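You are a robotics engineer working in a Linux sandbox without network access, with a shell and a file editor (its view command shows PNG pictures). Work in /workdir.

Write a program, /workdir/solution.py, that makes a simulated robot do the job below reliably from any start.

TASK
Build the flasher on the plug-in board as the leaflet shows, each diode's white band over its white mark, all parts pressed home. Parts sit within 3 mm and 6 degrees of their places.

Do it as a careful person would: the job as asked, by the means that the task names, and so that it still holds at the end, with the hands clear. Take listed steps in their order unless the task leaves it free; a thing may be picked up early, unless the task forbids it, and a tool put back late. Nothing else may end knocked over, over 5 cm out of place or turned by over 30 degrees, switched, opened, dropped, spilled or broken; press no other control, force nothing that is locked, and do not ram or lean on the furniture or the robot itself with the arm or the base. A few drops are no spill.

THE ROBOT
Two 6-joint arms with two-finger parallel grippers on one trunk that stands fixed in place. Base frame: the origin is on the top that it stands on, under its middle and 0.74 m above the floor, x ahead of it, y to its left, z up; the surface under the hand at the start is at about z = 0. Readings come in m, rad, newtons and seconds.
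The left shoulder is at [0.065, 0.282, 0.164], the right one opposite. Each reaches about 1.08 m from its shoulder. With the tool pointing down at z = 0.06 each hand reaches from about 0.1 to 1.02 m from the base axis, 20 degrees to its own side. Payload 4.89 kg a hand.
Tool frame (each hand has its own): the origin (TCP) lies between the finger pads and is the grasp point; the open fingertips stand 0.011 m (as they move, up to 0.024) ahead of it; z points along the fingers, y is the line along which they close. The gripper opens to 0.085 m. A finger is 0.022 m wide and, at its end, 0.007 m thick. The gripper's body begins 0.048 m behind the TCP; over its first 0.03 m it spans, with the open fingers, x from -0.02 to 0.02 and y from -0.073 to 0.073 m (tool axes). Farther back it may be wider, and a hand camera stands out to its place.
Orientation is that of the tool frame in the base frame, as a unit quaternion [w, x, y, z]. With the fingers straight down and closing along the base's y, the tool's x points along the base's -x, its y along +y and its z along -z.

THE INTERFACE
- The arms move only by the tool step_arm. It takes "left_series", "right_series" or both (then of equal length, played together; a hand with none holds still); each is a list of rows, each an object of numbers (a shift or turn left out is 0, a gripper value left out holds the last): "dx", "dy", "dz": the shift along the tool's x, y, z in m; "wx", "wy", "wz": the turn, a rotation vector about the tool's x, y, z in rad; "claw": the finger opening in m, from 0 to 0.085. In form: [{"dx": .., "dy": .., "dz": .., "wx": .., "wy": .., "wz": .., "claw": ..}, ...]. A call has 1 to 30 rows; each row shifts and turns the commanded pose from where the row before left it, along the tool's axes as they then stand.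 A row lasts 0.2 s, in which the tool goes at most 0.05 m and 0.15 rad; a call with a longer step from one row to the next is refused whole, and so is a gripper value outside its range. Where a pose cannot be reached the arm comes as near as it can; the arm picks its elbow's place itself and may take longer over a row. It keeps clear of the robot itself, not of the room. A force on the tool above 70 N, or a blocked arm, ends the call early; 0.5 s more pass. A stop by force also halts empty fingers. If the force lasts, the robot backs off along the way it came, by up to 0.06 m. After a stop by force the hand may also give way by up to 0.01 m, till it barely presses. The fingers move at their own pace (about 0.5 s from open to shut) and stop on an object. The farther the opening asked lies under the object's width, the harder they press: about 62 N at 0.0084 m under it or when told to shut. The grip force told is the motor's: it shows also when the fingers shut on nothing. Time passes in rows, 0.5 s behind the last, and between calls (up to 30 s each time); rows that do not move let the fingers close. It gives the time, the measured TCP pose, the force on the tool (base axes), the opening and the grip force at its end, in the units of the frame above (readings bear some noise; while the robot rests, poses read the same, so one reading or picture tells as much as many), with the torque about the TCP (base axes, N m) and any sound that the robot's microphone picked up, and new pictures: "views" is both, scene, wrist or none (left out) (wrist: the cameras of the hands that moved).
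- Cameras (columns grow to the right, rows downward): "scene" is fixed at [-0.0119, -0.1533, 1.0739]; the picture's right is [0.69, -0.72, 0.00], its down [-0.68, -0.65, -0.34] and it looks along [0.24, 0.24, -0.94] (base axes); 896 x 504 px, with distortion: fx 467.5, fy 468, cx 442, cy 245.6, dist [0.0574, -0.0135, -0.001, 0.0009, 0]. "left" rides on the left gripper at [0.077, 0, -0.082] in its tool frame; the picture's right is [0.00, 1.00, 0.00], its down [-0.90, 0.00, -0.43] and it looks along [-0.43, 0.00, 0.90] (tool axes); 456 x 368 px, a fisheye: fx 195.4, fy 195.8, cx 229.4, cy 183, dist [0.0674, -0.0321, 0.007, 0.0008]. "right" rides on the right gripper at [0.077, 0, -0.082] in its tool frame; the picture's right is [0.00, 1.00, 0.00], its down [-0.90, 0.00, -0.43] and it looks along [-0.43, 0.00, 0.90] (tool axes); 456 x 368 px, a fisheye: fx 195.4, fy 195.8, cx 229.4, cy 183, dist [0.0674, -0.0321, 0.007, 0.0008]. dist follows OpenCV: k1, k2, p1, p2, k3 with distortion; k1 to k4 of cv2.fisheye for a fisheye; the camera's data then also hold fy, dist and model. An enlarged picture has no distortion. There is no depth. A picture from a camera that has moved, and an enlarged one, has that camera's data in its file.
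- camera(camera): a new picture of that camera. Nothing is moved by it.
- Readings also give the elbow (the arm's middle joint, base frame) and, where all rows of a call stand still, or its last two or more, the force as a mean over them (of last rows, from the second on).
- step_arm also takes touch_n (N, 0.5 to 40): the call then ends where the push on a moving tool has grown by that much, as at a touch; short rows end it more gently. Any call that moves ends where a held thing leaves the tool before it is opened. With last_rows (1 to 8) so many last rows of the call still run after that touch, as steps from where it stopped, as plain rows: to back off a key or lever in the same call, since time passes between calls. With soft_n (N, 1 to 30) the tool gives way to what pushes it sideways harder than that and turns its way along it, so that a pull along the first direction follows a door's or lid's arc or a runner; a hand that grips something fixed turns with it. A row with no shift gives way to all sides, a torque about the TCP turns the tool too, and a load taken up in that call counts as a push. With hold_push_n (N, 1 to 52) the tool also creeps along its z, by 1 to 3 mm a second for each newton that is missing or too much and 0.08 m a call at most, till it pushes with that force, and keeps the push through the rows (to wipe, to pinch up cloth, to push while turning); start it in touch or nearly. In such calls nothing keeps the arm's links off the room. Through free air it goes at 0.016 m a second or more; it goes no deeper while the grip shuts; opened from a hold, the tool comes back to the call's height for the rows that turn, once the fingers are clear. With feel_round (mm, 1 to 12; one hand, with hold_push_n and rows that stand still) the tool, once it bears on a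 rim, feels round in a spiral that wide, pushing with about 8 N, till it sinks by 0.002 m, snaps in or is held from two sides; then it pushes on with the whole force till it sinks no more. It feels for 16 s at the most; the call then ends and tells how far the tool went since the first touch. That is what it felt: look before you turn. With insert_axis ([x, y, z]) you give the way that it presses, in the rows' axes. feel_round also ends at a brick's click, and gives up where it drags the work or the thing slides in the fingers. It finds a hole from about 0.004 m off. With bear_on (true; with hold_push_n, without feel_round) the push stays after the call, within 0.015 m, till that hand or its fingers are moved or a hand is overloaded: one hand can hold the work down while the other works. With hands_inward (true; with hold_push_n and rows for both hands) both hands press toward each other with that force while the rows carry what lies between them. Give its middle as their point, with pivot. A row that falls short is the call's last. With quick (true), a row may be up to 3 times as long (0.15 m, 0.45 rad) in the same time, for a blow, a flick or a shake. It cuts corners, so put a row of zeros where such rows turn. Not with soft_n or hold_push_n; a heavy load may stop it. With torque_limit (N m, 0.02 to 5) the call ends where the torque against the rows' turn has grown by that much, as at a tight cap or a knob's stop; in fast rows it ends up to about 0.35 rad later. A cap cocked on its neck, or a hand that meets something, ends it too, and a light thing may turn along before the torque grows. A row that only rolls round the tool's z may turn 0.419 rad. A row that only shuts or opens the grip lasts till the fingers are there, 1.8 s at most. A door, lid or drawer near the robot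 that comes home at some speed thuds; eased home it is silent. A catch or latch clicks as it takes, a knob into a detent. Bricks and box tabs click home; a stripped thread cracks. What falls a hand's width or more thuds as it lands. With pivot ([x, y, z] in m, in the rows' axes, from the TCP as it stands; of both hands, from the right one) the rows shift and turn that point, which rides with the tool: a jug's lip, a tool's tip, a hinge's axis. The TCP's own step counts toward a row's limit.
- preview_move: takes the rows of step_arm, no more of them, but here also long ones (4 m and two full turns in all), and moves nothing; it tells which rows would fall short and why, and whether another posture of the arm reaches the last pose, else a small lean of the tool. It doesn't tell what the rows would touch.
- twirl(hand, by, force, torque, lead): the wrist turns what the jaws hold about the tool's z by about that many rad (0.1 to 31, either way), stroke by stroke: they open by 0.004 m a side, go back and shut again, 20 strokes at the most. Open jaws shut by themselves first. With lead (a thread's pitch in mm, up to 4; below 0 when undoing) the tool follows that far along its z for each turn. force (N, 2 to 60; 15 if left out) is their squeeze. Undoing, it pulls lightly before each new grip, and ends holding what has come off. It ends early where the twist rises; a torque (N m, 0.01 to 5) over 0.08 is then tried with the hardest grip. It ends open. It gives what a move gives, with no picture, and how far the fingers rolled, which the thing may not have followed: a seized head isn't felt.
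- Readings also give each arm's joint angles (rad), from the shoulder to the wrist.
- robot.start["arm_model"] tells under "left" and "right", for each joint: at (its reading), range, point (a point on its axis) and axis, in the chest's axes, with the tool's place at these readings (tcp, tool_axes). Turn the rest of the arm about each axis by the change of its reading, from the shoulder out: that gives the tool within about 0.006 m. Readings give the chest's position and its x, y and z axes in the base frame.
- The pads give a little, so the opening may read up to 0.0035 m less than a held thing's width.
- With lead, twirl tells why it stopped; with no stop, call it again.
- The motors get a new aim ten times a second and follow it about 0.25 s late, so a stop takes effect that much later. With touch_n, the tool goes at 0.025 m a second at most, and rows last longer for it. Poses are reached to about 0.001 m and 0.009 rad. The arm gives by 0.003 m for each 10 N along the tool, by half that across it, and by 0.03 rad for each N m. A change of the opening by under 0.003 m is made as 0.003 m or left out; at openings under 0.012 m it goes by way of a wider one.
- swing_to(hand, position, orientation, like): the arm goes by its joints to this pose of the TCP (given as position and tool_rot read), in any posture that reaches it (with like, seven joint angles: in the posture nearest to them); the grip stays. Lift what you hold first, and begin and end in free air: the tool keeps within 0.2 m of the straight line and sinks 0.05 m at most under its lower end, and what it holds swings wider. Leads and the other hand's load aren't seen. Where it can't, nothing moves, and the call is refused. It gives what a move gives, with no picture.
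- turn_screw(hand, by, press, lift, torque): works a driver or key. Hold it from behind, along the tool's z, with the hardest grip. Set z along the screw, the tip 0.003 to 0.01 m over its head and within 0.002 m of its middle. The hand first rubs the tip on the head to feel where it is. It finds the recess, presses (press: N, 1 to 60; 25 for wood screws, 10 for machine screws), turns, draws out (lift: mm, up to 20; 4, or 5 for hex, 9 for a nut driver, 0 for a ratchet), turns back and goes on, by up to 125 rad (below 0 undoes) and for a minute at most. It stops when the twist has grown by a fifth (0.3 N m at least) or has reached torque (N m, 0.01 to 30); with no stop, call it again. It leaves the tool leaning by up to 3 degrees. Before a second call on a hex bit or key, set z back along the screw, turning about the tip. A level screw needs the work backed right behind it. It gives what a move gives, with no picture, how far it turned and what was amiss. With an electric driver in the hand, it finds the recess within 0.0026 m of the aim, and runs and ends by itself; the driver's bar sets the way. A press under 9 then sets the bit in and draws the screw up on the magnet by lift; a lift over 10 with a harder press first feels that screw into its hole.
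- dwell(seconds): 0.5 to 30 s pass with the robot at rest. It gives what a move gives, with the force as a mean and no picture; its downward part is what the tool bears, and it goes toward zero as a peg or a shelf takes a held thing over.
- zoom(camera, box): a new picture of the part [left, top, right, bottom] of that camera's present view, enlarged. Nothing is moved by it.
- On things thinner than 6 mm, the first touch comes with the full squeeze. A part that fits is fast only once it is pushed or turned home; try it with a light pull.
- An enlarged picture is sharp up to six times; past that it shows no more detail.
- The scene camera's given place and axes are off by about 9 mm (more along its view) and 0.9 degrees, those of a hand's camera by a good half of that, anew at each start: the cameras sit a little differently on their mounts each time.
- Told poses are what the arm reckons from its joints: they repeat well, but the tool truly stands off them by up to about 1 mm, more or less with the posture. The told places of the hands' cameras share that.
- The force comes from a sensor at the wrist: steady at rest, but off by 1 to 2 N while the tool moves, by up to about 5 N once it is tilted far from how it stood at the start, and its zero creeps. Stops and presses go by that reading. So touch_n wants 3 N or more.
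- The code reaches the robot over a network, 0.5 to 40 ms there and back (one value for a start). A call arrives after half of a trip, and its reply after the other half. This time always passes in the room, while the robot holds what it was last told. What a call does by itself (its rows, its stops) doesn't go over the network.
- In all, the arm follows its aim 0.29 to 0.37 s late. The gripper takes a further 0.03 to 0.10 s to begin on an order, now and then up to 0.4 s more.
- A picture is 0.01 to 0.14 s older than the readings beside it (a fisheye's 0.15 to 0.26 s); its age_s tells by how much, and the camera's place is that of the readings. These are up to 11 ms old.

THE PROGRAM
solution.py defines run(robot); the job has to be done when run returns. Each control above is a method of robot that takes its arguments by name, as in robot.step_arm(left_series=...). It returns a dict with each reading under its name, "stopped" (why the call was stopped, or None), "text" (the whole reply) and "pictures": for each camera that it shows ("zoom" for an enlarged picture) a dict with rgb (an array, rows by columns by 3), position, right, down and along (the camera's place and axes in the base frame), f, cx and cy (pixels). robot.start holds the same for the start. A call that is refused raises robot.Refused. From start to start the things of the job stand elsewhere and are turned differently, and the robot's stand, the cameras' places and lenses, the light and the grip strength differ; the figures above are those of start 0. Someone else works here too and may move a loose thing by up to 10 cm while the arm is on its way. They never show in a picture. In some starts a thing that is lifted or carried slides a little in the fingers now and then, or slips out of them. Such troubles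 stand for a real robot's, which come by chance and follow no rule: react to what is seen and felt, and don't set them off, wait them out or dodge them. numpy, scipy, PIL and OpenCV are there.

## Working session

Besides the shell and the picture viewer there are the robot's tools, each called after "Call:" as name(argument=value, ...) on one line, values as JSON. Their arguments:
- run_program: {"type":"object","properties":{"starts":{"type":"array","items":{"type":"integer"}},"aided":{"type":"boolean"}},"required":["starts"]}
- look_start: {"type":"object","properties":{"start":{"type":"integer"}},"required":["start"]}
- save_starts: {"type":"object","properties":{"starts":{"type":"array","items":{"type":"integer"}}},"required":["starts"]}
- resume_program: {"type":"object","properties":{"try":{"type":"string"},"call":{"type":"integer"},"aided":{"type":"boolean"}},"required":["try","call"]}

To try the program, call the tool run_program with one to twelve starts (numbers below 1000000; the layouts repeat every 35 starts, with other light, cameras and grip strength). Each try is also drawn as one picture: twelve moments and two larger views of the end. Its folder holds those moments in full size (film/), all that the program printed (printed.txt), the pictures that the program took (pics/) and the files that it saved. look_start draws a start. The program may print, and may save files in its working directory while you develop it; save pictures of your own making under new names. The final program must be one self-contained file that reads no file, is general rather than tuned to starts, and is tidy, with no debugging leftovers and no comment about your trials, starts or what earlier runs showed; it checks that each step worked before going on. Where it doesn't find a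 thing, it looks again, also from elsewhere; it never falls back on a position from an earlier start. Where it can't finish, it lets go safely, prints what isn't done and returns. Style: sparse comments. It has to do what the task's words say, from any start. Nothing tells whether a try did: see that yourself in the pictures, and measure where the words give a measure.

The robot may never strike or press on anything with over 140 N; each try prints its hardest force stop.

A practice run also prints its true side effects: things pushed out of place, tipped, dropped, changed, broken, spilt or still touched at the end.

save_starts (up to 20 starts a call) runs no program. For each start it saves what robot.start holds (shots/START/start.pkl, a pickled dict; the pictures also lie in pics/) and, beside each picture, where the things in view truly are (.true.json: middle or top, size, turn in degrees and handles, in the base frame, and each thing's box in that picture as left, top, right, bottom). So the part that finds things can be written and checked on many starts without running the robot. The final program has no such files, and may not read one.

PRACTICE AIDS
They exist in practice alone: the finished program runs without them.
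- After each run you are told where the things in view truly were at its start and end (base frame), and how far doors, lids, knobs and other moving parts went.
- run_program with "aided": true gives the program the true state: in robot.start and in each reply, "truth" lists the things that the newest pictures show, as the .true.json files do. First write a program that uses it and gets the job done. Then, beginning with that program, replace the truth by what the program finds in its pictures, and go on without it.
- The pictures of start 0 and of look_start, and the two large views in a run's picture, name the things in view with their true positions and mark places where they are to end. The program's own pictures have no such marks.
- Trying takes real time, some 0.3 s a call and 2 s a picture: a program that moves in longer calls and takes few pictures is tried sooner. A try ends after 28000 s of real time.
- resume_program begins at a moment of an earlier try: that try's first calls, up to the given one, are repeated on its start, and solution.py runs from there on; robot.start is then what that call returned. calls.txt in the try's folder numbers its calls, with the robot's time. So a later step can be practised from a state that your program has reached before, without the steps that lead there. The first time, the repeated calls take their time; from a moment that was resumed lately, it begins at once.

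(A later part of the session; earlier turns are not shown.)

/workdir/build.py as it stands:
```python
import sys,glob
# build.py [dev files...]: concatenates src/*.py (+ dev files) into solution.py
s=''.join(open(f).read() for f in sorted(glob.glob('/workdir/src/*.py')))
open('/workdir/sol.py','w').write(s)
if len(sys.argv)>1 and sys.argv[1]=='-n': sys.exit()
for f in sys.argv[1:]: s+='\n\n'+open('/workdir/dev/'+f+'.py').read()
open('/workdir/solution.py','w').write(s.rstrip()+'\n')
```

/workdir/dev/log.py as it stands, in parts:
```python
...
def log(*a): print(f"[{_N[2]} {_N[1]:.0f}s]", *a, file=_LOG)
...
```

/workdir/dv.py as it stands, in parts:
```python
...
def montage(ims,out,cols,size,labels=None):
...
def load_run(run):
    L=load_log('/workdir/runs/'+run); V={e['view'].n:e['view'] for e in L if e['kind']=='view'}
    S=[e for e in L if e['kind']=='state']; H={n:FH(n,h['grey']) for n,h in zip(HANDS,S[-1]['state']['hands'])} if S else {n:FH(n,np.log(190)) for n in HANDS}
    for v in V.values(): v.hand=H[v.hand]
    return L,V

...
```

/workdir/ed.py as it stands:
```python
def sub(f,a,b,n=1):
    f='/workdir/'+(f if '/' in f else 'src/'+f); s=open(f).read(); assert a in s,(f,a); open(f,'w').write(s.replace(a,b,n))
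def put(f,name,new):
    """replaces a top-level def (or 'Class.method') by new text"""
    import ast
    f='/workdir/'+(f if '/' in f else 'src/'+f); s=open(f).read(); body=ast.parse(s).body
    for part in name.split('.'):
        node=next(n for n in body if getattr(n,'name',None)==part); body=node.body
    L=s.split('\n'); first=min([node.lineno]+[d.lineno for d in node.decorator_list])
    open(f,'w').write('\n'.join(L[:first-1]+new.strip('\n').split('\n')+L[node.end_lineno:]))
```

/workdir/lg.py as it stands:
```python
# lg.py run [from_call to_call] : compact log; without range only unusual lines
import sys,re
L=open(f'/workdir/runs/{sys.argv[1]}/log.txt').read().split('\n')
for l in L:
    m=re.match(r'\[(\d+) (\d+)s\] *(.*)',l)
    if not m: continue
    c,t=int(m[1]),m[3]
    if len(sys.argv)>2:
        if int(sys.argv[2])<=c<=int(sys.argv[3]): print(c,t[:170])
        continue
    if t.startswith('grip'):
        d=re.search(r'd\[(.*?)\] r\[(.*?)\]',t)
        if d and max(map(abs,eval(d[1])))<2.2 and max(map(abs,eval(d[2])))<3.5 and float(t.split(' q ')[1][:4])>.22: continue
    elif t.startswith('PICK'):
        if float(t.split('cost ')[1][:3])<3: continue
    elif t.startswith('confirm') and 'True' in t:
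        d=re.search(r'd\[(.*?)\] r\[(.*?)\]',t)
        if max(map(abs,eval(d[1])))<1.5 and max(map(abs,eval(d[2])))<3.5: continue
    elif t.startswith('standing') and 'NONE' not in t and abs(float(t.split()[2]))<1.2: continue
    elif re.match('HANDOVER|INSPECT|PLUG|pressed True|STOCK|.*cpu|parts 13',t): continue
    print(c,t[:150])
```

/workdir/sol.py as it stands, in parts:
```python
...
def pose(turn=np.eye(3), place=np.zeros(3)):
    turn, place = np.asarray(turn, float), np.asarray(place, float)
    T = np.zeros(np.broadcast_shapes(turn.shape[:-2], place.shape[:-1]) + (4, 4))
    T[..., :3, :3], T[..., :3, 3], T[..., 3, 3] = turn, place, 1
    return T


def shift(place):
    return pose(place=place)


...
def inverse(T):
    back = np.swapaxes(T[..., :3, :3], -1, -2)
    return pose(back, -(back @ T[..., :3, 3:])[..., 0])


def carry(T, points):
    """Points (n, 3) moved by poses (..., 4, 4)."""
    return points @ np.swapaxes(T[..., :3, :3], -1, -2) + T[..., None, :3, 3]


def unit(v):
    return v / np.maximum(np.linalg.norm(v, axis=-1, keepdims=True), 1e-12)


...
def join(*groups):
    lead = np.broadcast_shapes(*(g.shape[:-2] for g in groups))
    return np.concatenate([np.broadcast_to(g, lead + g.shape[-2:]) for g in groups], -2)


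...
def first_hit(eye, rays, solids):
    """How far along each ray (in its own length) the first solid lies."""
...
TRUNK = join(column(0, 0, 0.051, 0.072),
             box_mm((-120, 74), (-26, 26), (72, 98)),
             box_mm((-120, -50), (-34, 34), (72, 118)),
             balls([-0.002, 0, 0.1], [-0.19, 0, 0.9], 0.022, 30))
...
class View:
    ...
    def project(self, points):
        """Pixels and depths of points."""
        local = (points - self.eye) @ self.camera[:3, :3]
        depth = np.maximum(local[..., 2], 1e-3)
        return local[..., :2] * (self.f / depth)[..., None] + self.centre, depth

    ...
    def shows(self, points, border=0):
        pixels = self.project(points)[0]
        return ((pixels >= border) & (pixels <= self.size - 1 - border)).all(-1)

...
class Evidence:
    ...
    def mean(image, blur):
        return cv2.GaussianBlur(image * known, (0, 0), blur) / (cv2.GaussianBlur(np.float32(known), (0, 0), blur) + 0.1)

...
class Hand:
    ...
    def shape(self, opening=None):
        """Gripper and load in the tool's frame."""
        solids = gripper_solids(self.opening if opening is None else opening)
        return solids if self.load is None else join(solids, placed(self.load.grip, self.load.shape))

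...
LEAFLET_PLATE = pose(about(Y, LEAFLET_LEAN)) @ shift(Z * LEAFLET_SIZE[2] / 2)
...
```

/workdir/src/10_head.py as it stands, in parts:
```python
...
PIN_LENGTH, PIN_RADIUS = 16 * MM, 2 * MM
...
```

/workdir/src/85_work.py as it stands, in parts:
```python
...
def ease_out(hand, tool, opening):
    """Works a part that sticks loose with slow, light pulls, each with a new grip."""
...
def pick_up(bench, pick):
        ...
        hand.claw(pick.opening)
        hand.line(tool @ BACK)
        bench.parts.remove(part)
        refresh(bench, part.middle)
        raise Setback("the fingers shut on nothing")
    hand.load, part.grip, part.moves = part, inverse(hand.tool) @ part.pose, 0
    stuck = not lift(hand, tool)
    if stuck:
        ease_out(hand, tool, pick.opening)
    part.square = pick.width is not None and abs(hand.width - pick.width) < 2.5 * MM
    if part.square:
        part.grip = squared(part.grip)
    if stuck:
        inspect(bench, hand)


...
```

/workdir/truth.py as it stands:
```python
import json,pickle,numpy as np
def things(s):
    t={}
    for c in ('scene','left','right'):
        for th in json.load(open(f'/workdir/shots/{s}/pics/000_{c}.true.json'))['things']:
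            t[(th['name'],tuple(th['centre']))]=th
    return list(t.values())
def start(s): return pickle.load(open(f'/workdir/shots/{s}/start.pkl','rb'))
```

View /workdir/runs/032_start51/film.png

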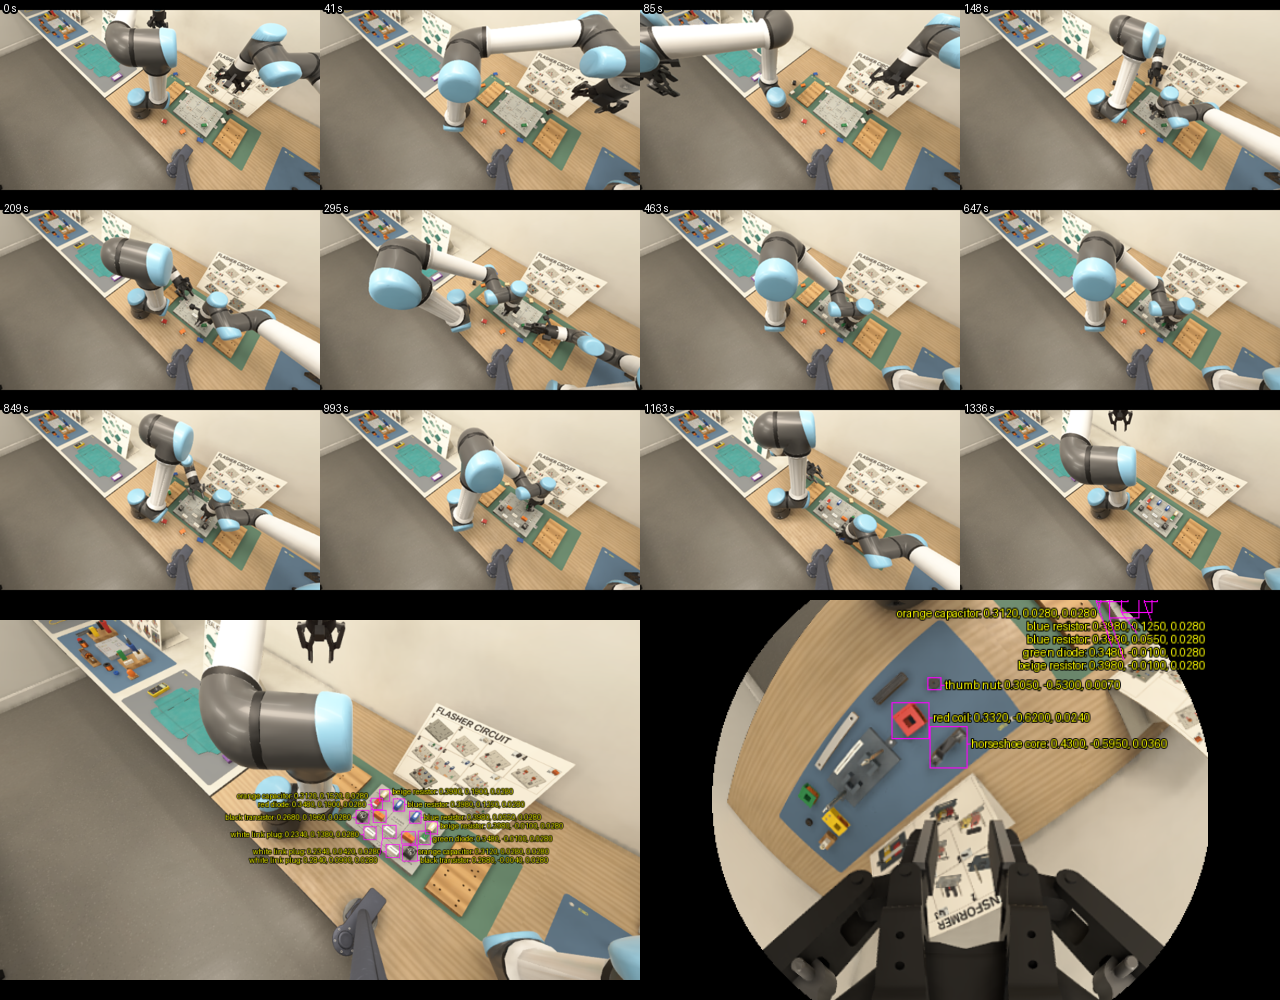

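```bash
cd /workdir; python3 lg.py 032_start51 429 600; awk '$1>=543 && $1<=576' runs/032_start51/follow.txt | cut -c1-190; cat sv.py
```

```text
429 grip l view 155 q 0.29 lead 15 d[0.9, -0.1, 14.1] r[0.0, 10.5, -0.1] at [1.0, 0.1, 4.1] other d[-0.5, 0.4, 0.2]
429 LAY left
434 REFRESH [305.7, 340.2, 49.7] 0.07
440 parts 13
440 PICK black left x cost 1.6 tilt 0 open 48 [313.9, 518.0, 14.9] up [-0. -1.  0.] lead 10
442 confirm black True views [159] d[0.2, -0.0, -0.1] r[0.0, -0.2, -0.0] lead 26 
446 HANDOVER from left
450 grip l view 161 q 0.52 lead 20 d[-0.1, -1.2, 0.4] r[-1.5, 0.0, -0.0] at [0.6, -0.1, 15.7] other d[-0.2, 0.9, -0.2]
457 grip r view 163 q 0.37 lead 21 d[0.3, 0.5, -1.7] r[0.1, 0.1, -0.1] at [-0.6, 0.5, 18.6] other d[-0.3, 0.4, -0.1]
458 INSPECT
461 grip r view 165 q 0.30 lead 29 d[0.5, -1.1, -0.8] r[0.3, -2.1, 0.2] at [-1.1, -0.6, 19.4] other d[-0.1, 0.2, 0.2]
462 PLUG right ('black', -62, -94, 0) sockets [0.2, -0.2, -0.0] view 166
468 pressed True off [-0.5, 0.3, 0.5] on board [-60.8, -94.0, 13.0] F [ 0.2 -0.9  3.9]
472 standing black 0.4 [167, 168]
472 PICK orange left x cost 1.6 tilt 0 open 52 [348.7, 446.9, 9.0] up [-0. -1. -0.] lead 20
474 confirm orange True views [169] d[0.3, -0.0, 0.0] r[0.0, 0.3, -0.0] lead 36 
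478 HANDOVER from left
482 grip l view 171 q 0.43 lead 30 d[-0.0, -0.8, 0.6] r[-0.3, -0.0, -0.1] at [0.7, -0.0, 15.3] other d[-0.4, 0.5, 0.2]
489 grip r view 173 q 0.42 lead 28 d[0.1, 1.0, -1.1] r[-0.0, 0.1, -0.2] at [-0.3, 1.0, 19.2] other d[-0.1, 0.2, -0.7]
490 INSPECT
493 grip r view 175 q 0.40 lead 27 d[-0.3, -0.7, -1.1] r[0.0, -1.9, 0.1] at [0.1, 0.3, 20.2] other d[0.4, -0.6, 0.0]
494 PLUG right ('orange', -18, -62, 90) sockets [0.0, 0.2, -0.0] view 176
500 pressed True off [0.1, 0.1, 0.9] on board [-17.9, -61.4, 13.4] F [-0.3 -0.4  0.3]
504 standing orange 1.0 [177, 178]
504 PICK orange left x cost 1.6 tilt 0 open 52 [145.1, 86.3, 8.9] up [0. 1. 0.] lead 17
507 confirm orange True views [179] d[-0.2, 0.1, -0.2] r[0.0, -0.8, 0.0] lead 30 
511 HANDOVER from left
516 grip l view 181 q 0.48 lead 26 d[-0.3, -0.1, -0.3] r[-0.8, -0.0, -0.1] at [-0.6, 0.3, 16.1] other d[0.3, -0.4, 0.4]
523 grip r view 183 q 0.45 lead 25 d[-0.2, 0.0, -0.3] r[0.0, -0.1, -0.0] at [0.0, -0.0, 18.0] other d[-0.1, 0.3, -0.3]
526 INSPECT
529 grip r view 185 q 0.47 lead 22 d[0.2, 0.2, -4.8] r[-0.1, -1.2, -0.0] at [0.2, -0.2, 22.9] other d[0.6, 0.1, -0.4]
530 PLUG right ('orange', -18, 62, 90) sockets [-0.1, -0.2, -0.0] view 186
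537 pressed True off [0.0, -0.7, 0.4] on board [-18.1, 61.9, 12.9] F [-0.4 -0.8  3. ]
541 standing orange 0.9 [187, 188]
541 PICK green left y cost 0.6 tilt 8 open 32 [308.0, 344.8, 48.3] up [-0.15  0.    0.99] lead 15
544 confirm green True views [189] d[-0.9, 0.1, -0.3] r[-0.0, -8.5, 0.1] lead 17 
549 step_arm {'left_series': 30} stopped in row 30 (left hand): the held thing left the tool; the commanded pose is now the measured one []
549 carry_on raised Slip [377.7, 86.1, 117.7]
549 REFRESH [377.7, 86.1, 117.7] 0.16
556 parts 13
556 PICK green left y cost 0.6 tilt 0 open 32 [376.9, 84.6, 50.1] up [-0.  0.  1.] lead 17
558 confirm green True views [193] d[-0.1, -0.1, 0.0] r[-0.0, -0.0, -0.3] lead 18 
562 step_arm {'left_series': 7, 'touch_n': 15} stopped in row 3 (left hand): the held thing left the tool; the commanded pose is now the measured one []
562 fetch raised Slip [376.7, 84.4, 78.8]
562 REFRESH [376.7, 84.4, 78.8] 0.16
568 parts 13
568 PICK green left x cost 1.8 tilt 0 open 52 [407.5, 52.4, 30.7] up [0. 1. 0.] lead 16
570 confirm green True views [197] d[0.1, 0.0, 0.4] r[-0.0, 0.1, 0.0] lead 32 
574 HANDOVER from left
579 grip l view 199 q 0.38 lead 32 d[0.2, 0.7, -1.1] r[0.2, -0.0, 0.1] at [1.1, 0.2, 15.6] other d[0.4, -0.2, 0.7]
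586 grip r view 201 q 0.42 lead 36 d[-0.2, -0.2, -0.4] r[0.1, -0.9, 0.0] at [-0.2, -0.2, 18.3] other d[-0.1, -1.1, -0.2]
587 INSPECT
590 grip r view 203 q 0.39 lead 33 d[-0.1, -0.2, -0.9] r[0.1, 0.4, 0.0] at [-0.1, -0.4, 19.2] other d[0.1, -0.3, -0.7]
591 PLUG right ('green', 18, -100, 0) sockets [0.0, -0.2, -0.0] view 204
597 pressed True off [-0.6, -0.1, 0.6] on board [18.1, -100.0, 13.1] F [ 0.4 -0.2 10.7]
543 937.2 l go 13  [301.6, 336.4, 125.9] miss [0.2, 0.8, 0.3] 0.32 F [-0.9, -0.8, 0.0] w 31.5
545 938.6 l pick_up 3  [308.4, 346.0, 111.5] miss [-0.4, 0.3, 0.3] 0.38 F [-0.9, -0.5, -0.8] w 31.5
546 941.2 l creep 4 {'touch_n': 6} [308.5, 346.0, 66.2] miss [-0.4, 0.3, -0.0] 0.39 F [-1.0, -0.7, -0.1] w 31.5
548 945.7 l lift 7 {'touch_n': 15} [308.5, 345.5, 126.4] miss [-0.3, -0.2, 0.1] 0.27 F [-1.2, -0.4, -0.8] w 17.8
549 952.6 l go 41  [378.0, 86.2, 135.7] miss [29.4, 96.5, 23.6] 49.42 F [-1.4, 0.3, -0.2] w 0.0
550 954.7 l go 7  [316.6, 52.8, 253.5] miss [0.1, 0.5, 0.2] 0.27 F [-1.0, -0.6, -1.0] w 0.0
552 958.0 r make_way 13  [104.2, -815.8, 417.6] miss [-1.0, 1.3, -1.5] 0.34 F [0.7, 0.1, 0.2] w 29.7
553 960.7 l go 10  [242.0, -34.1, 184.0] miss [0.2, -0.1, -0.6] 0.09 F [-1.8, -1.3, -1.2] w 0.0
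555 963.4 l go 10  [441.4, -15.5, 232.6] miss [-0.2, 0.0, 0.2] 0.22 F [-2.7, -0.4, 0.2] w 0.0
557 968.8 l go 12  [377.2, 84.2, 128.2] miss [-0.0, -0.4, 0.1] 0.28 F [-1.5, -0.3, -0.1] w 31.8
559 970.0 l pick_up 2  [377.1, 84.2, 113.8] miss [-0.1, -0.3, 0.7] 0.14 F [-1.1, -0.8, -0.3] w 31.8
560 972.6 l creep 4 {'touch_n': 6} [377.0, 84.5, 68.0] miss [-0.2, 0.0, -0.1] 0.15 F [-1.3, -0.3, -0.2] w 31.8
562 975.2 l lift 7 {'touch_n': 15} [376.9, 84.4, 96.7] miss [-0.3, -0.1, -31.5] 0.12 F [-1.0, -0.3, -0.4] w 0.0
563 977.5 l go 8  [315.5, 50.5, 253.4] miss [0.0, -0.1, 0.1] 0.29 F [-1.1, -0.1, -0.6] w 0.0
565 980.2 l go 10  [240.5, -35.6, 184.6] miss [-0.3, 0.1, -0.0] 0.34 F [-1.7, -0.9, -1.4] w 0.0
567 983.0 l go 10  [440.4, -17.1, 231.9] miss [-0.2, 0.2, -0.5] 0.3 F [-2.2, 0.0, 0.1] w 0.0
569 987.8 l go 16  [407.4, 52.7, 107.1] miss [-0.4, 0.3, 0.3] 0.37 F [-1.4, -0.6, -0.3] w 52.2
571 989.0 l pick_up 2  [407.6, 52.2, 91.9] miss [-0.5, 0.1, 0.0] 0.11 F [-1.0, 0.0, -0.6] w 52.2
572 991.6 l creep 4 {'touch_n': 6} [408.4, 52.2, 47.0] miss [0.3, 0.1, 0.2] 0.16 F [-1.2, 0.2, -0.2] w 52.2
574 996.7 l lift 6 {'touch_n': 15} [408.3, 52.7, 107.0] miss [0.2, 0.6, 0.1] 0.18 F [-1.1, -0.5, -0.8] w 38.1
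575 1000.0 l go 13  [330.4, 96.2, 117.4] miss [0.3, -0.0, 0.1] 0.25 F [-0.4, -0.6, 0.3] w 38.1
# sv.py run cols size view numbers... : draws logged views with the fit made on them ('r' suffix = raw)
from dv import *
import sys
L,V=load_run(sys.argv[1]); ims=[]
for a in sys.argv[4:]:
    n=int(a.rstrip('r')); v=V[n]; f=[e for e in L if e['kind']=='fit' and n in e['views']]
    ims.append(draw_part(v,f[0]['colour'],f[0]['pose']) if f and a[-1]!='r' else v.rgb)
montage(ims,'v/a.png',int(sys.argv[2]),int(sys.argv[3]),sys.argv[4:])
```

```bash
cd /workdir; for d in runs/021* runs/023* runs/025* runs/027* runs/032*; do case $d in *start51|*start86) continue;; esac; grep -B4 "raised Slip" $d/log.txt | grep -E "PICK|Slip|HANDOVER|PLUG|INSPECT" | cut -c1-130 | sed "s|^|${d#runs/} |"; done; echo; grep -hE "PICK.*up \[.*(0\.9[0-9]|1\.) *\]" runs/02[1357]*/log.txt runs/032*/log.txt | grep -v "272\.\|273\." | cut -c1-140 | head -30
```

```text
021_start0 [248 318s] PICK black right x cost 1.6 tilt 0 open 48 [342.3, -376.2, 15.0] up [ 0. -1. -0.] lead 8
021_start0 [254 329s] fetch raised Slip [342.1, -376.0, 74.8]
021_start23 [382 550s] HANDOVER from right
021_start23 [396 579s] carry_on raised Slip [262.6, -122.2, 95.0]
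021_start4 [574 1048s] HANDOVER from left
021_start4 [587 1071s] carry_on raised Slip [353.0, 161.4, 150.8]
025_start57 [365 513s] PICK green right x cost 1.6 tilt 0 open 52 [366.5, -346.5, 9.0] up [ 0. -1.  0.] lead 22
025_start57 [371 524s] HANDOVER from right
025_start57 [373 532s] carry_on raised Slip [412.3, -284.2, 73.8]
027_start59 [591 885s] PICK beige left x cost 1.6 tilt 0 open 52 [539.6, 298.4, 8.8] up [-0.  1.  0.] lead 22
027_start59 [597 896s] HANDOVER from left
027_start59 [598 900s] carry_on raised Slip [462.5, 82.3, 140.7]
027_start67 [291 397s] PICK black left x cost 1.9 tilt 15 open 48 [75.4, 47.9, 15.1] up [-0. -1.  0.] lead 27
027_start67 [297 411s] HANDOVER from left
027_start67 [299 419s] carry_on raised Slip [171.5, 85.7, 190.3]

[532 793s] PICK beige right y cost 0.8 tilt 0 open 32 [312.6, -170.6, 28.5] up [-0. -0.  1.] lead 10
[233 293s] PICK black right y cost 0.7 tilt 0 open 44 [348.1, -338.7, 32.3] up [-0.  0.  1.] lead 0
[455 838s] PICK green left y cost 0.6 tilt 0 open 32 [405.9, 587.4, 48.3] up [0. 0. 1.] lead 27
[375 516s] PICK green right y cost 0.7 tilt 0 open 32 [397.9, -184.0, 28.4] up [0. 0. 1.] lead 6
[305 441s] PICK orange left y cost 0.7 tilt 0 open 32 [197.5, 159.5, 28.5] up [-0. -0.  1.] lead 5
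[382 567s] PICK green right x cost 4.1 tilt 43 open 52 [291.5, 37.0, 119.8] up [-0.36  0.11  0.92] lead 10
[390 580s] PICK green right y cost 5.8 tilt 30 open 32 [271.9, 1.5, 37.6] up [ 0. -0.  1.] lead 7
[441 674s] PICK green right y cost 6.4 tilt 31 open 32 [271.9, 1.4, 38.2] up [0.01 0.01 1.  ] lead 6
[483 755s] PICK green right rough cost 7.0 tilt 0 open 56 [271.8, 1.4, 38.5] up [0.01 0.03 1.  ] lead 6
[442 639s] PICK blue right y cost 0.7 tilt 0 open 32 [330.8, -168.7, 32.9] up [0.01 0.   1.  ] lead 12
[306 432s] PICK black left x cost 2.4 tilt 0 open 48 [285.8, 118.2, 33.0] up [ 0. -0. -1.] lead 5
[541 926s] PICK green left y cost 0.6 tilt 8 open 32 [308.0, 344.8, 48.3] up [-0.15  0.    0.99] lead 15
[556 963s] PICK green left y cost 0.6 tilt 0 open 32 [376.9, 84.6, 50.1] up [-0.  0.  1.] lead 17
[246 303s] PICK black right y cost 0.6 tilt 0 open 44 [348.0, -338.6, 32.2] up [-0.  0.  1.] lead 0
```

```bash
cd /workdir; cat dv.py | head -80; ls runs/032_start53 runs/032_start53/pics | head -30; ls pics | head; ls v | head -80
```

```text
"""dev helpers"""
import pickle,glob,numpy as np,cv2
import sol
from sol import *
def mkview(d):
    v=View.__new__(View); v.__dict__.update({k:x for k,x in d.items() if k!='png'})
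    v.rgb=cv2.imdecode(d['png'],1); v.size=np.array(v.rgb.shape[1::-1]); return v
def load_survey(path):
    S=pickle.load(open(path,'rb')); S['views']=[mkview(d) for d in S['views']]; return S
def montage(ims,out,cols,size,labels=None):
    res=[]
    for i,im in enumerate(ims):
        k=size/max(im.shape[:2]); im=cv2.resize(np.ascontiguousarray(im),None,fx=k,fy=k,interpolation=cv2.INTER_AREA if k<1 else cv2.INTER_CUBIC)
        if im.ndim==2: im=np.dstack([im]*3)
        if labels: cv2.putText(im,str(labels[i]),(3,12),0,0.42,(255,0,255),1)
        res.append(im)
    H=max(i.shape[0] for i in res); W=max(i.shape[1] for i in res); rows=(len(res)+cols-1)//cols
    M=np.zeros((rows*H,cols*W,3),np.uint8)
    for i,im in enumerate(res): M[i//cols*H:i//cols*H+im.shape[0],i%cols*W:i%cols*W+im.shape[1]]=im
    cv2.imwrite(out,M[...,::-1])
def load_log(path):
    f=open(path+'/log.pkl','rb'); L=[]
    while True:
        try: e=pickle.load(f)
        except Exception: break
        if e['kind']=='view': e['view']=mkview(e['view'])
        L.append(e)
    return L
from truth import things,start
CN={v:k for k,v in NAMES.items()}
def true_parts(s):
    return [(CN[n],t) for t in things(s) for n in CN if t['name'].endswith(n)]
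SURV=(4,23,0,6,18,22,24,13,9,31)

class FH:
    def __init__(s,name,grey): s.name=name; s.grey=grey
def with_grey(S):
    bp=carry(S['board'],grid(np.arange(-.1,.1,.01),np.arange(-.13,.13,.01),[0])); H={}
    for h in HANDS:
        c=np.concatenate([np.log(v.sample(v.rgb,bp[None])[0].astype(np.float32)+8)[v.shows(bp,3)&(first_hit(v.eye,bp-v.eye,join(v.robot,TRUNK))>1)] for v in S['views'] if v.hand==h]); H[h]=FH(h,np.median(c,0))
    for v in S['views']: v.hand=H[v.hand]
    return S
def draw_part(v,colour,T,im=None,col=(255,0,255),crop=None):
    im=v.rgb.copy() if im is None else im; h=half_size(colour); C=grid(*np.c_[-h,h]); P=v.project(carry(T,C))[0]
    k=1
    if crop:
        c=v.project(T[:3,3])[0]; r=0.04*v.f/v.project(T[:3,3])[1]; k=crop/(2*r)
        im=cv2.warpAffine(im,np.array([[k,0,crop/2-k*c[0]],[0,k,crop/2-k*c[1]]]),(crop,crop),flags=cv2.INTER_CUBIC); f=lambda p:(p-c)*k+crop/2
    else: f=lambda p:p
    ln=lambda a,b,cl:cv2.line(im,tuple(np.round(f(a)*16).astype(int)),tuple(np.round(f(b)*16).astype(int)),cl,1,cv2.LINE_AA,4)
    e=carry(inverse(T),v.eye[None])[0]
    for i in range(8):
        for j in range(i):
            d=C[i]!=C[j]
            if d.sum()==1 and (np.sign(C[i])*e>h)[~d].any(): ln(P[i],P[j],(0,255,255) if colour in DIODES and C[i,0]<0 and C[j,0]<0 else col)
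    for x,y in pin_places(colour):
        a,b=v.project(carry(T,np.array([[x,y,-h[2]],[x,y,-h[2]-PIN_LENGTH]])))[0]; ln(a,b,(255,0,0))
    return im
def bbox_centre(T): return T[:3,3]-T[:3,2]*0.008

def load_run(run):
    L=load_log('/workdir/runs/'+run); V={e['view'].n:e['view'] for e in L if e['kind']=='view'}
    S=[e for e in L if e['kind']=='state']; H={n:FH(n,h['grey']) for n,h in zip(HANDS,S[-1]['state']['hands'])} if S else {n:FH(n,np.log(190)) for n in HANDS}
    for v in V.values(): v.hand=H[v.hand]
    return L,V

class _R: pass
def restore(L,V,entry):
    r=_R(); r.start=next(e for e in L if e['kind']=='start')['start']; b=Bench(r); S=entry['state']
    b.board,b.holders,b.leaflet=S['board'],S['holders'],S['leaflet']
    for d in S['parts']:
        p=Part(d['colour'],d['pose']); p.__dict__.update(d); p.views=[V[n] for n in d['views'] if n in V]; b.parts.append(p)
    for h,d in zip(b.hands,S['hands']):
        h.__dict__.update(d); h.load=None if d['load'] is None else b.parts[d['load']]
    return b
def state_at(run,call):
    L,V=load_run(run); return restore(L,V,[e for e in L if e['kind']=='state' and e['call']<=call][-1]),L,V
runs/032_start53:
calls.txt
film
film.png
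follow.txt
log.pkl
log.txt
pics
printed.txt
solution.py

runs/032_start53/pics:
000_left.json
000_left.png
000_right.json
000_right.png
000_scene.json
000_scene.png
006_zoom.json
006_zoom.png
007_zoom.json
007_zoom.png
011_zoom.json
011_zoom.png
014_zoom.json
014_zoom.png
018_zoom.json
018_zoom.png
021_zoom.json
021_zoom.png
a.png
b.png
bench0.pkl
bench13.pkl
bench18.pkl
bench22.pkl
bench23.pkl
bench24.pkl
bench31.pkl
bench4.pkl
bench6.pkl
bench9.pkl
guard.pkl
l22.txt
l6.txt
m0.png
m1.png
m2.png
m3.png
m4.png
m5.png
o1
o2
sol_021.py
sol_023.py
sol_032.py
src_027
```

```bash
cd /workdir; cat > t14.py <<'E'
# rectified leaflet and board (start / end) from a run's logged views
from dv import *
import sys
def rect(v,T,xs,ys):
    g=np.stack(np.meshgrid(xs,ys),-1); P=carry(T,np.c_[g.reshape(-1,2),np.zeros(g.size//2)])
    px=v.project(P)[0].reshape(len(ys),len(xs),2).astype(np.float32)
    ok=(v.shows(P,1)&(first_hit(v.eye,P-v.eye,join(v.robot,TRUNK))>1))
    return cv2.remap(v.rgb,px[...,0],px[...,1],cv2.INTER_CUBIC),ok.reshape(len(ys),len(xs))
ims=[];lab=[]
for run in sys.argv[1:]:
    L,V=load_run(run); S=[e for e in L if e['kind']=='state']; st=S[-1]['state']
    B=st['board']@pose(np.array([[0,-1,0],[-1,0,0],[0,0,-1.]]),np.zeros(3))
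    xs,ys=np.arange(-.145,.145,.00045),np.arange(-.12,.12,.00045)
    early=[e['view'] for e in L if e['kind']=='view' and e['by']=='sight_board']
    late=[V[n] for n in sorted(V)[-3:]]
    for group,name in((early,'start'),(late,'end')):
        best=max(group,key=lambda v:rect(v,B,xs[::20],ys[::20])[1].mean()*3+unit(v.eye-B[:3,3])[2]*2-np.linalg.norm(v.eye-B[:3,3]))
        ims.append(rect(best,B,xs,ys)[0]); lab.append(run+' '+name)
montage(ims,'v/a.png',2,640,lab)
E
python3 t14.py 032_start53 032_start58
```

```text
(no output)
```

View /workdir/v/a.png

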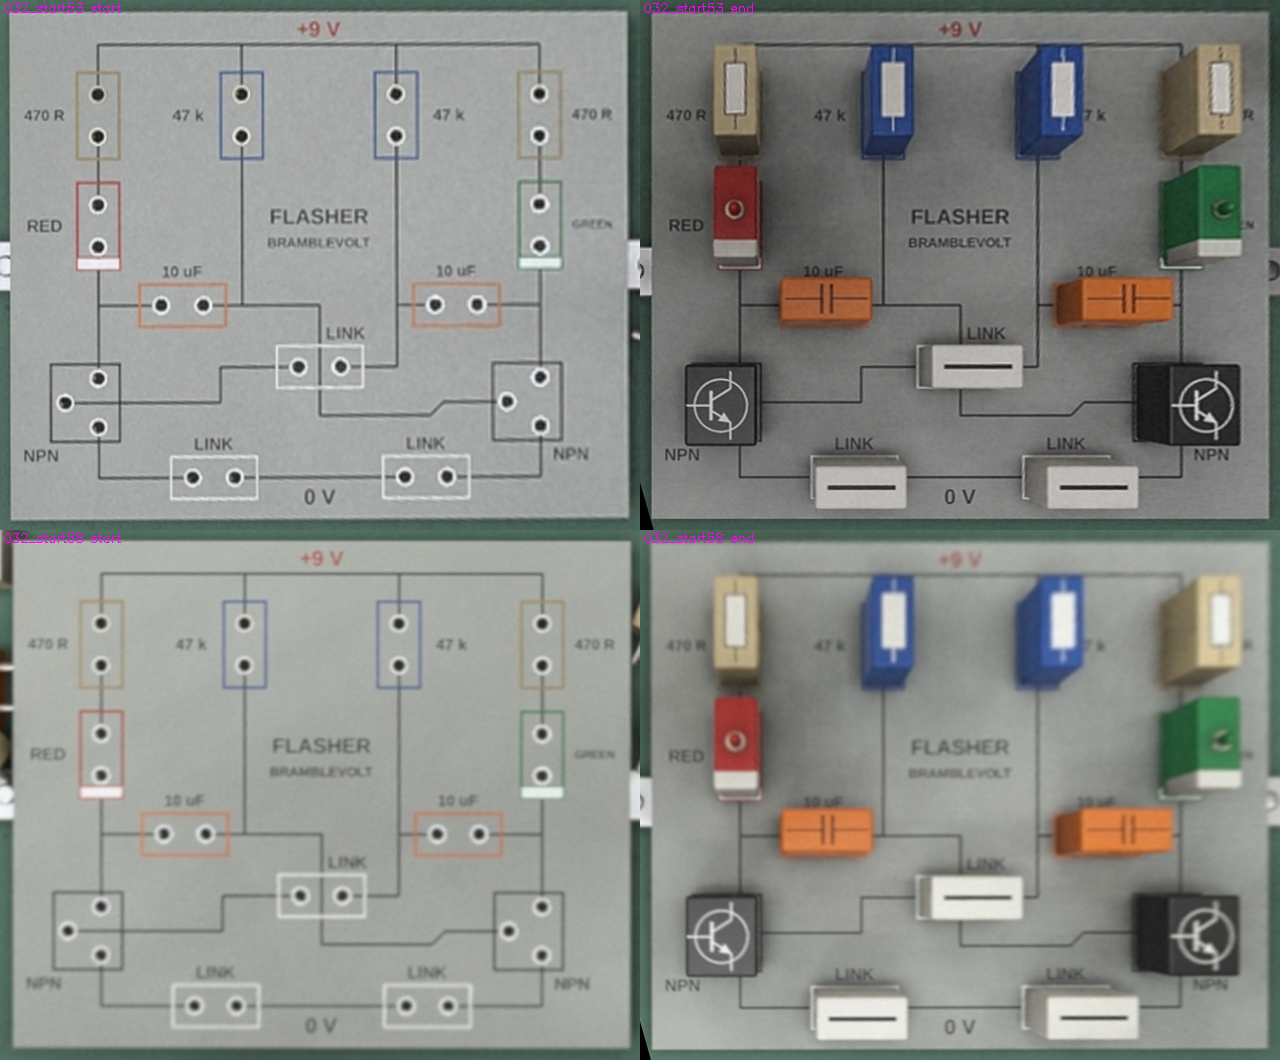

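```bash
cd /workdir; cat > t15.py <<'E'
from dv import *
import sys,os
def rect(v,T,xs,ys):
    g=np.stack(np.meshgrid(xs,ys),-1); P=carry(T,np.c_[g.reshape(-1,2),np.zeros(g.size//2)])
    px=v.project(P)[0].reshape(len(ys),len(xs),2).astype(np.float32)
    ok=(v.shows(P,1)&(first_hit(v.eye,P-v.eye,join(v.robot,TRUNK))>1))
    return cv2.remap(v.rgb,px[...,0],px[...,1],cv2.INTER_CUBIC),ok.reshape(len(ys),len(xs))
ims=[];lab=[];seen=set();leaf=[]
for d in sorted(glob.glob('runs/02[1357]_*')+glob.glob('runs/032_*'),reverse=True):
    run=os.path.basename(d); n=int(run.split('start')[1])%35
    if n in seen or not os.path.exists(d+'/log.pkl'): continue
    try: L,V=load_run(run); st=[e for e in L if e['kind']=='state'][-1]['state']
    except Exception as e: continue
    seen.add(n); F=np.array([[0,-1,0],[-1,0,0],[0,0,-1.]])
    early=[e['view'] for e in L if e['kind']=='view' and e['by']=='sight_board']; late=[V[k] for k in sorted(V)[-3:]]
    row=[]
    for group,z in((early,0),(late,.025)):
        for y in(.1,-.1):
            B=st['board']@pose(F,np.array([.018,y,z])); xs,ys=np.arange(-.015,.015,.0006),np.arange(-.026,.026,.0006)
            best=max(group,key=lambda v:rect(v,B,xs[::5],ys[::5])[1].mean()*3+unit(v.eye-B[:3,3])[2]*2-np.linalg.norm(v.eye-B[:3,3]))
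            row.append(rect(best,B,xs,ys)[0])
    ims.append(np.hstack(row)); lab.append(n)
montage(ims,'v/a.png',6,200,lab); print(sorted(seen))
E
python3 t15.py; ls pics start0/pics; grep -l leaflet -r shots/*/pics/*.true.json | wc -l; ls runs | head -12
```

```text
[4, 14, 15, 16, 17, 18, 19, 20, 21, 22, 23, 24, 25, 26, 27, 28, 29, 30, 31, 32, 33, 34]
pics:

start0/pics:
000_left.json
000_left.png
000_right.json
000_right.png
000_scene.json
000_scene.png
105
002_start1
004_start28
005_start28
006_start28
007_start21
008_start28
009_start28
010_start28
011_start24
012_start0
012_start13
012_start18
```

View /workdir/v/a.png

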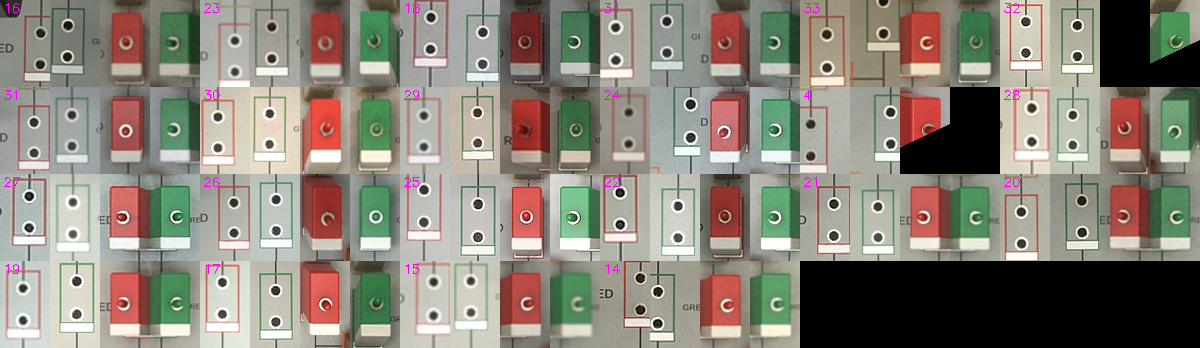

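```bash
cd /workdir; ls runs/002_start1/pics runs/004_start28/pics runs/005_start28/pics | grep png | tr '\n' ' '; ls runs | grep -E "^00[13]"; python3 - <<'E'
import glob,cv2,numpy as np
from dv import montage
fs=sorted(glob.glob('runs/002_start1/pics/*zoom.png')+glob.glob('runs/004_start28/pics/*zoom.png'))[:24]
montage([cv2.imread(f)[...,::-1] for f in fs],'v/a.png',6,200,[f.split('/')[1][:3]+' '+f.split('/')[-1][:3] for f in fs])
E
```

```text
000_scene.png ls: cannot access 'runs/004_start28/pics': No such file or directory
ls: cannot access 'runs/005_start28/pics': No such file or directory
Traceback (most recent call last):
  File "<stdin>", line 4, in <module>
  File "/workdir/dv.py", line 17, in montage
    H=max(i.shape[0] for i in res); W=max(i.shape[1] for i in res); rows=(len(res)+cols-1)//cols
ValueError: max() iterable argument is empty
```

View /workdir/v/a.png

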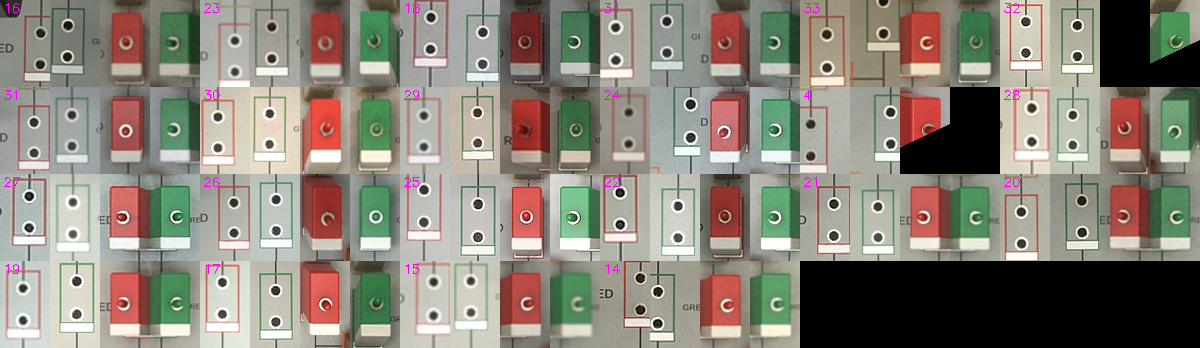

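```bash
cd /workdir; cat > t16.py <<'E'
from dv import *
import sys,os
def rect(v,T,xs,ys,check=True):
    g=np.stack(np.meshgrid(xs,ys),-1); P=carry(T,np.c_[np.zeros(g.size//2),g.reshape(-1,2)])
    px=v.project(P)[0].reshape(len(ys),len(xs),2).astype(np.float32)
    ok=v.shows(P,1)
    if check: ok&=first_hit(v.eye,P-v.eye,join(v.robot,TRUNK))>1
    return cv2.remap(v.rgb,px[...,0],px[...,1],cv2.INTER_CUBIC),ok.reshape(len(ys),len(xs)),v.f/v.project(P)[1].reshape(len(ys),len(xs))*np.abs(unit(v.eye-P)@T[:3,0]).reshape(len(ys),len(xs))
ims=[]
for run in sys.argv[1:]:
    L,V=load_run(run); st=[e for e in L if e['kind']=='state'][-1]['state']; T=st['leaflet']@LEAFLET_PLATE
    xs,ys=np.arange(.21,-.21,-.0006),np.arange(.15,-.15,-.0006); out=np.zeros((len(ys),len(xs),3),np.uint8); best=np.zeros(out.shape[:2])
    for v in V.values():
        if rect(v,T,xs[::25],ys[::25])[1].mean()<0.08: continue
        im,ok,res=rect(v,T,xs,ys); k=ok&(res>best); out[k]=im[k]; best[k]=res[k]
    ims.append(out)
montage(ims,'v/a.png',2,700)
E
python3 t16.py 032_start53 032_start58 032_start51 027_start65
```

```text
(no output)
```

View /workdir/v/a.png

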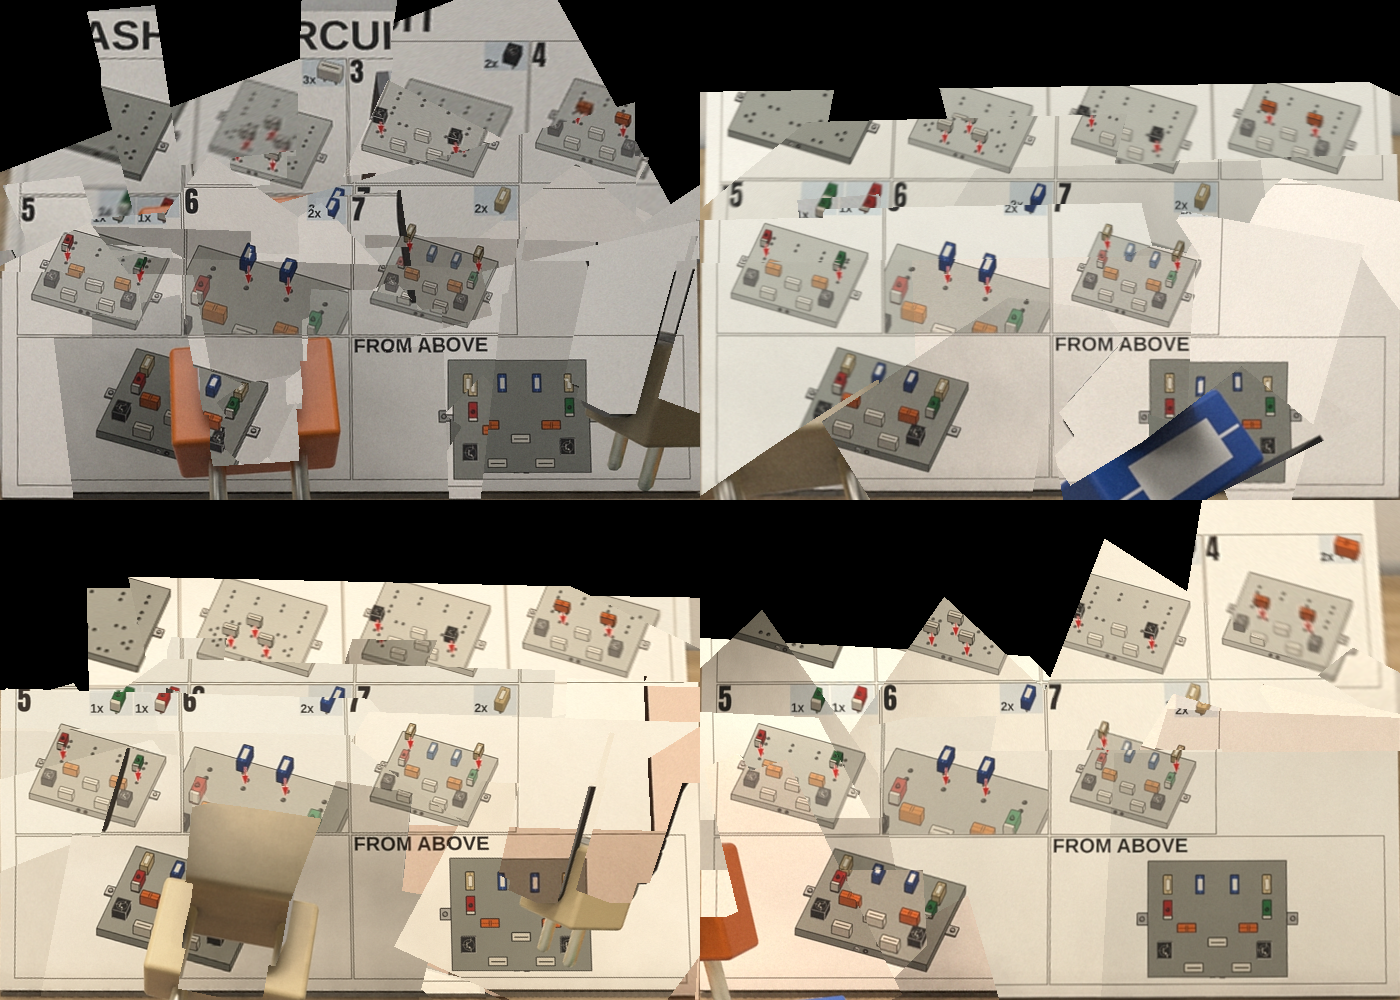

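```bash
cd /workdir; python3 - <<'E'
from ed import *
sub('85_work.py','''        ease_out(hand, tool, pick.opening)
''','''        ease_out(hand, tool, pick.opening)
        part.grip = inverse(tool) @ shift(PIN_LENGTH / 2 * Z) @ part.pose
''')
E
python3 build.py log; du -sh runs; df -h /workdir | tail -1
```

```text
5.9G	runs
/dev/vda        252G  7.4G   74G  10% /
```

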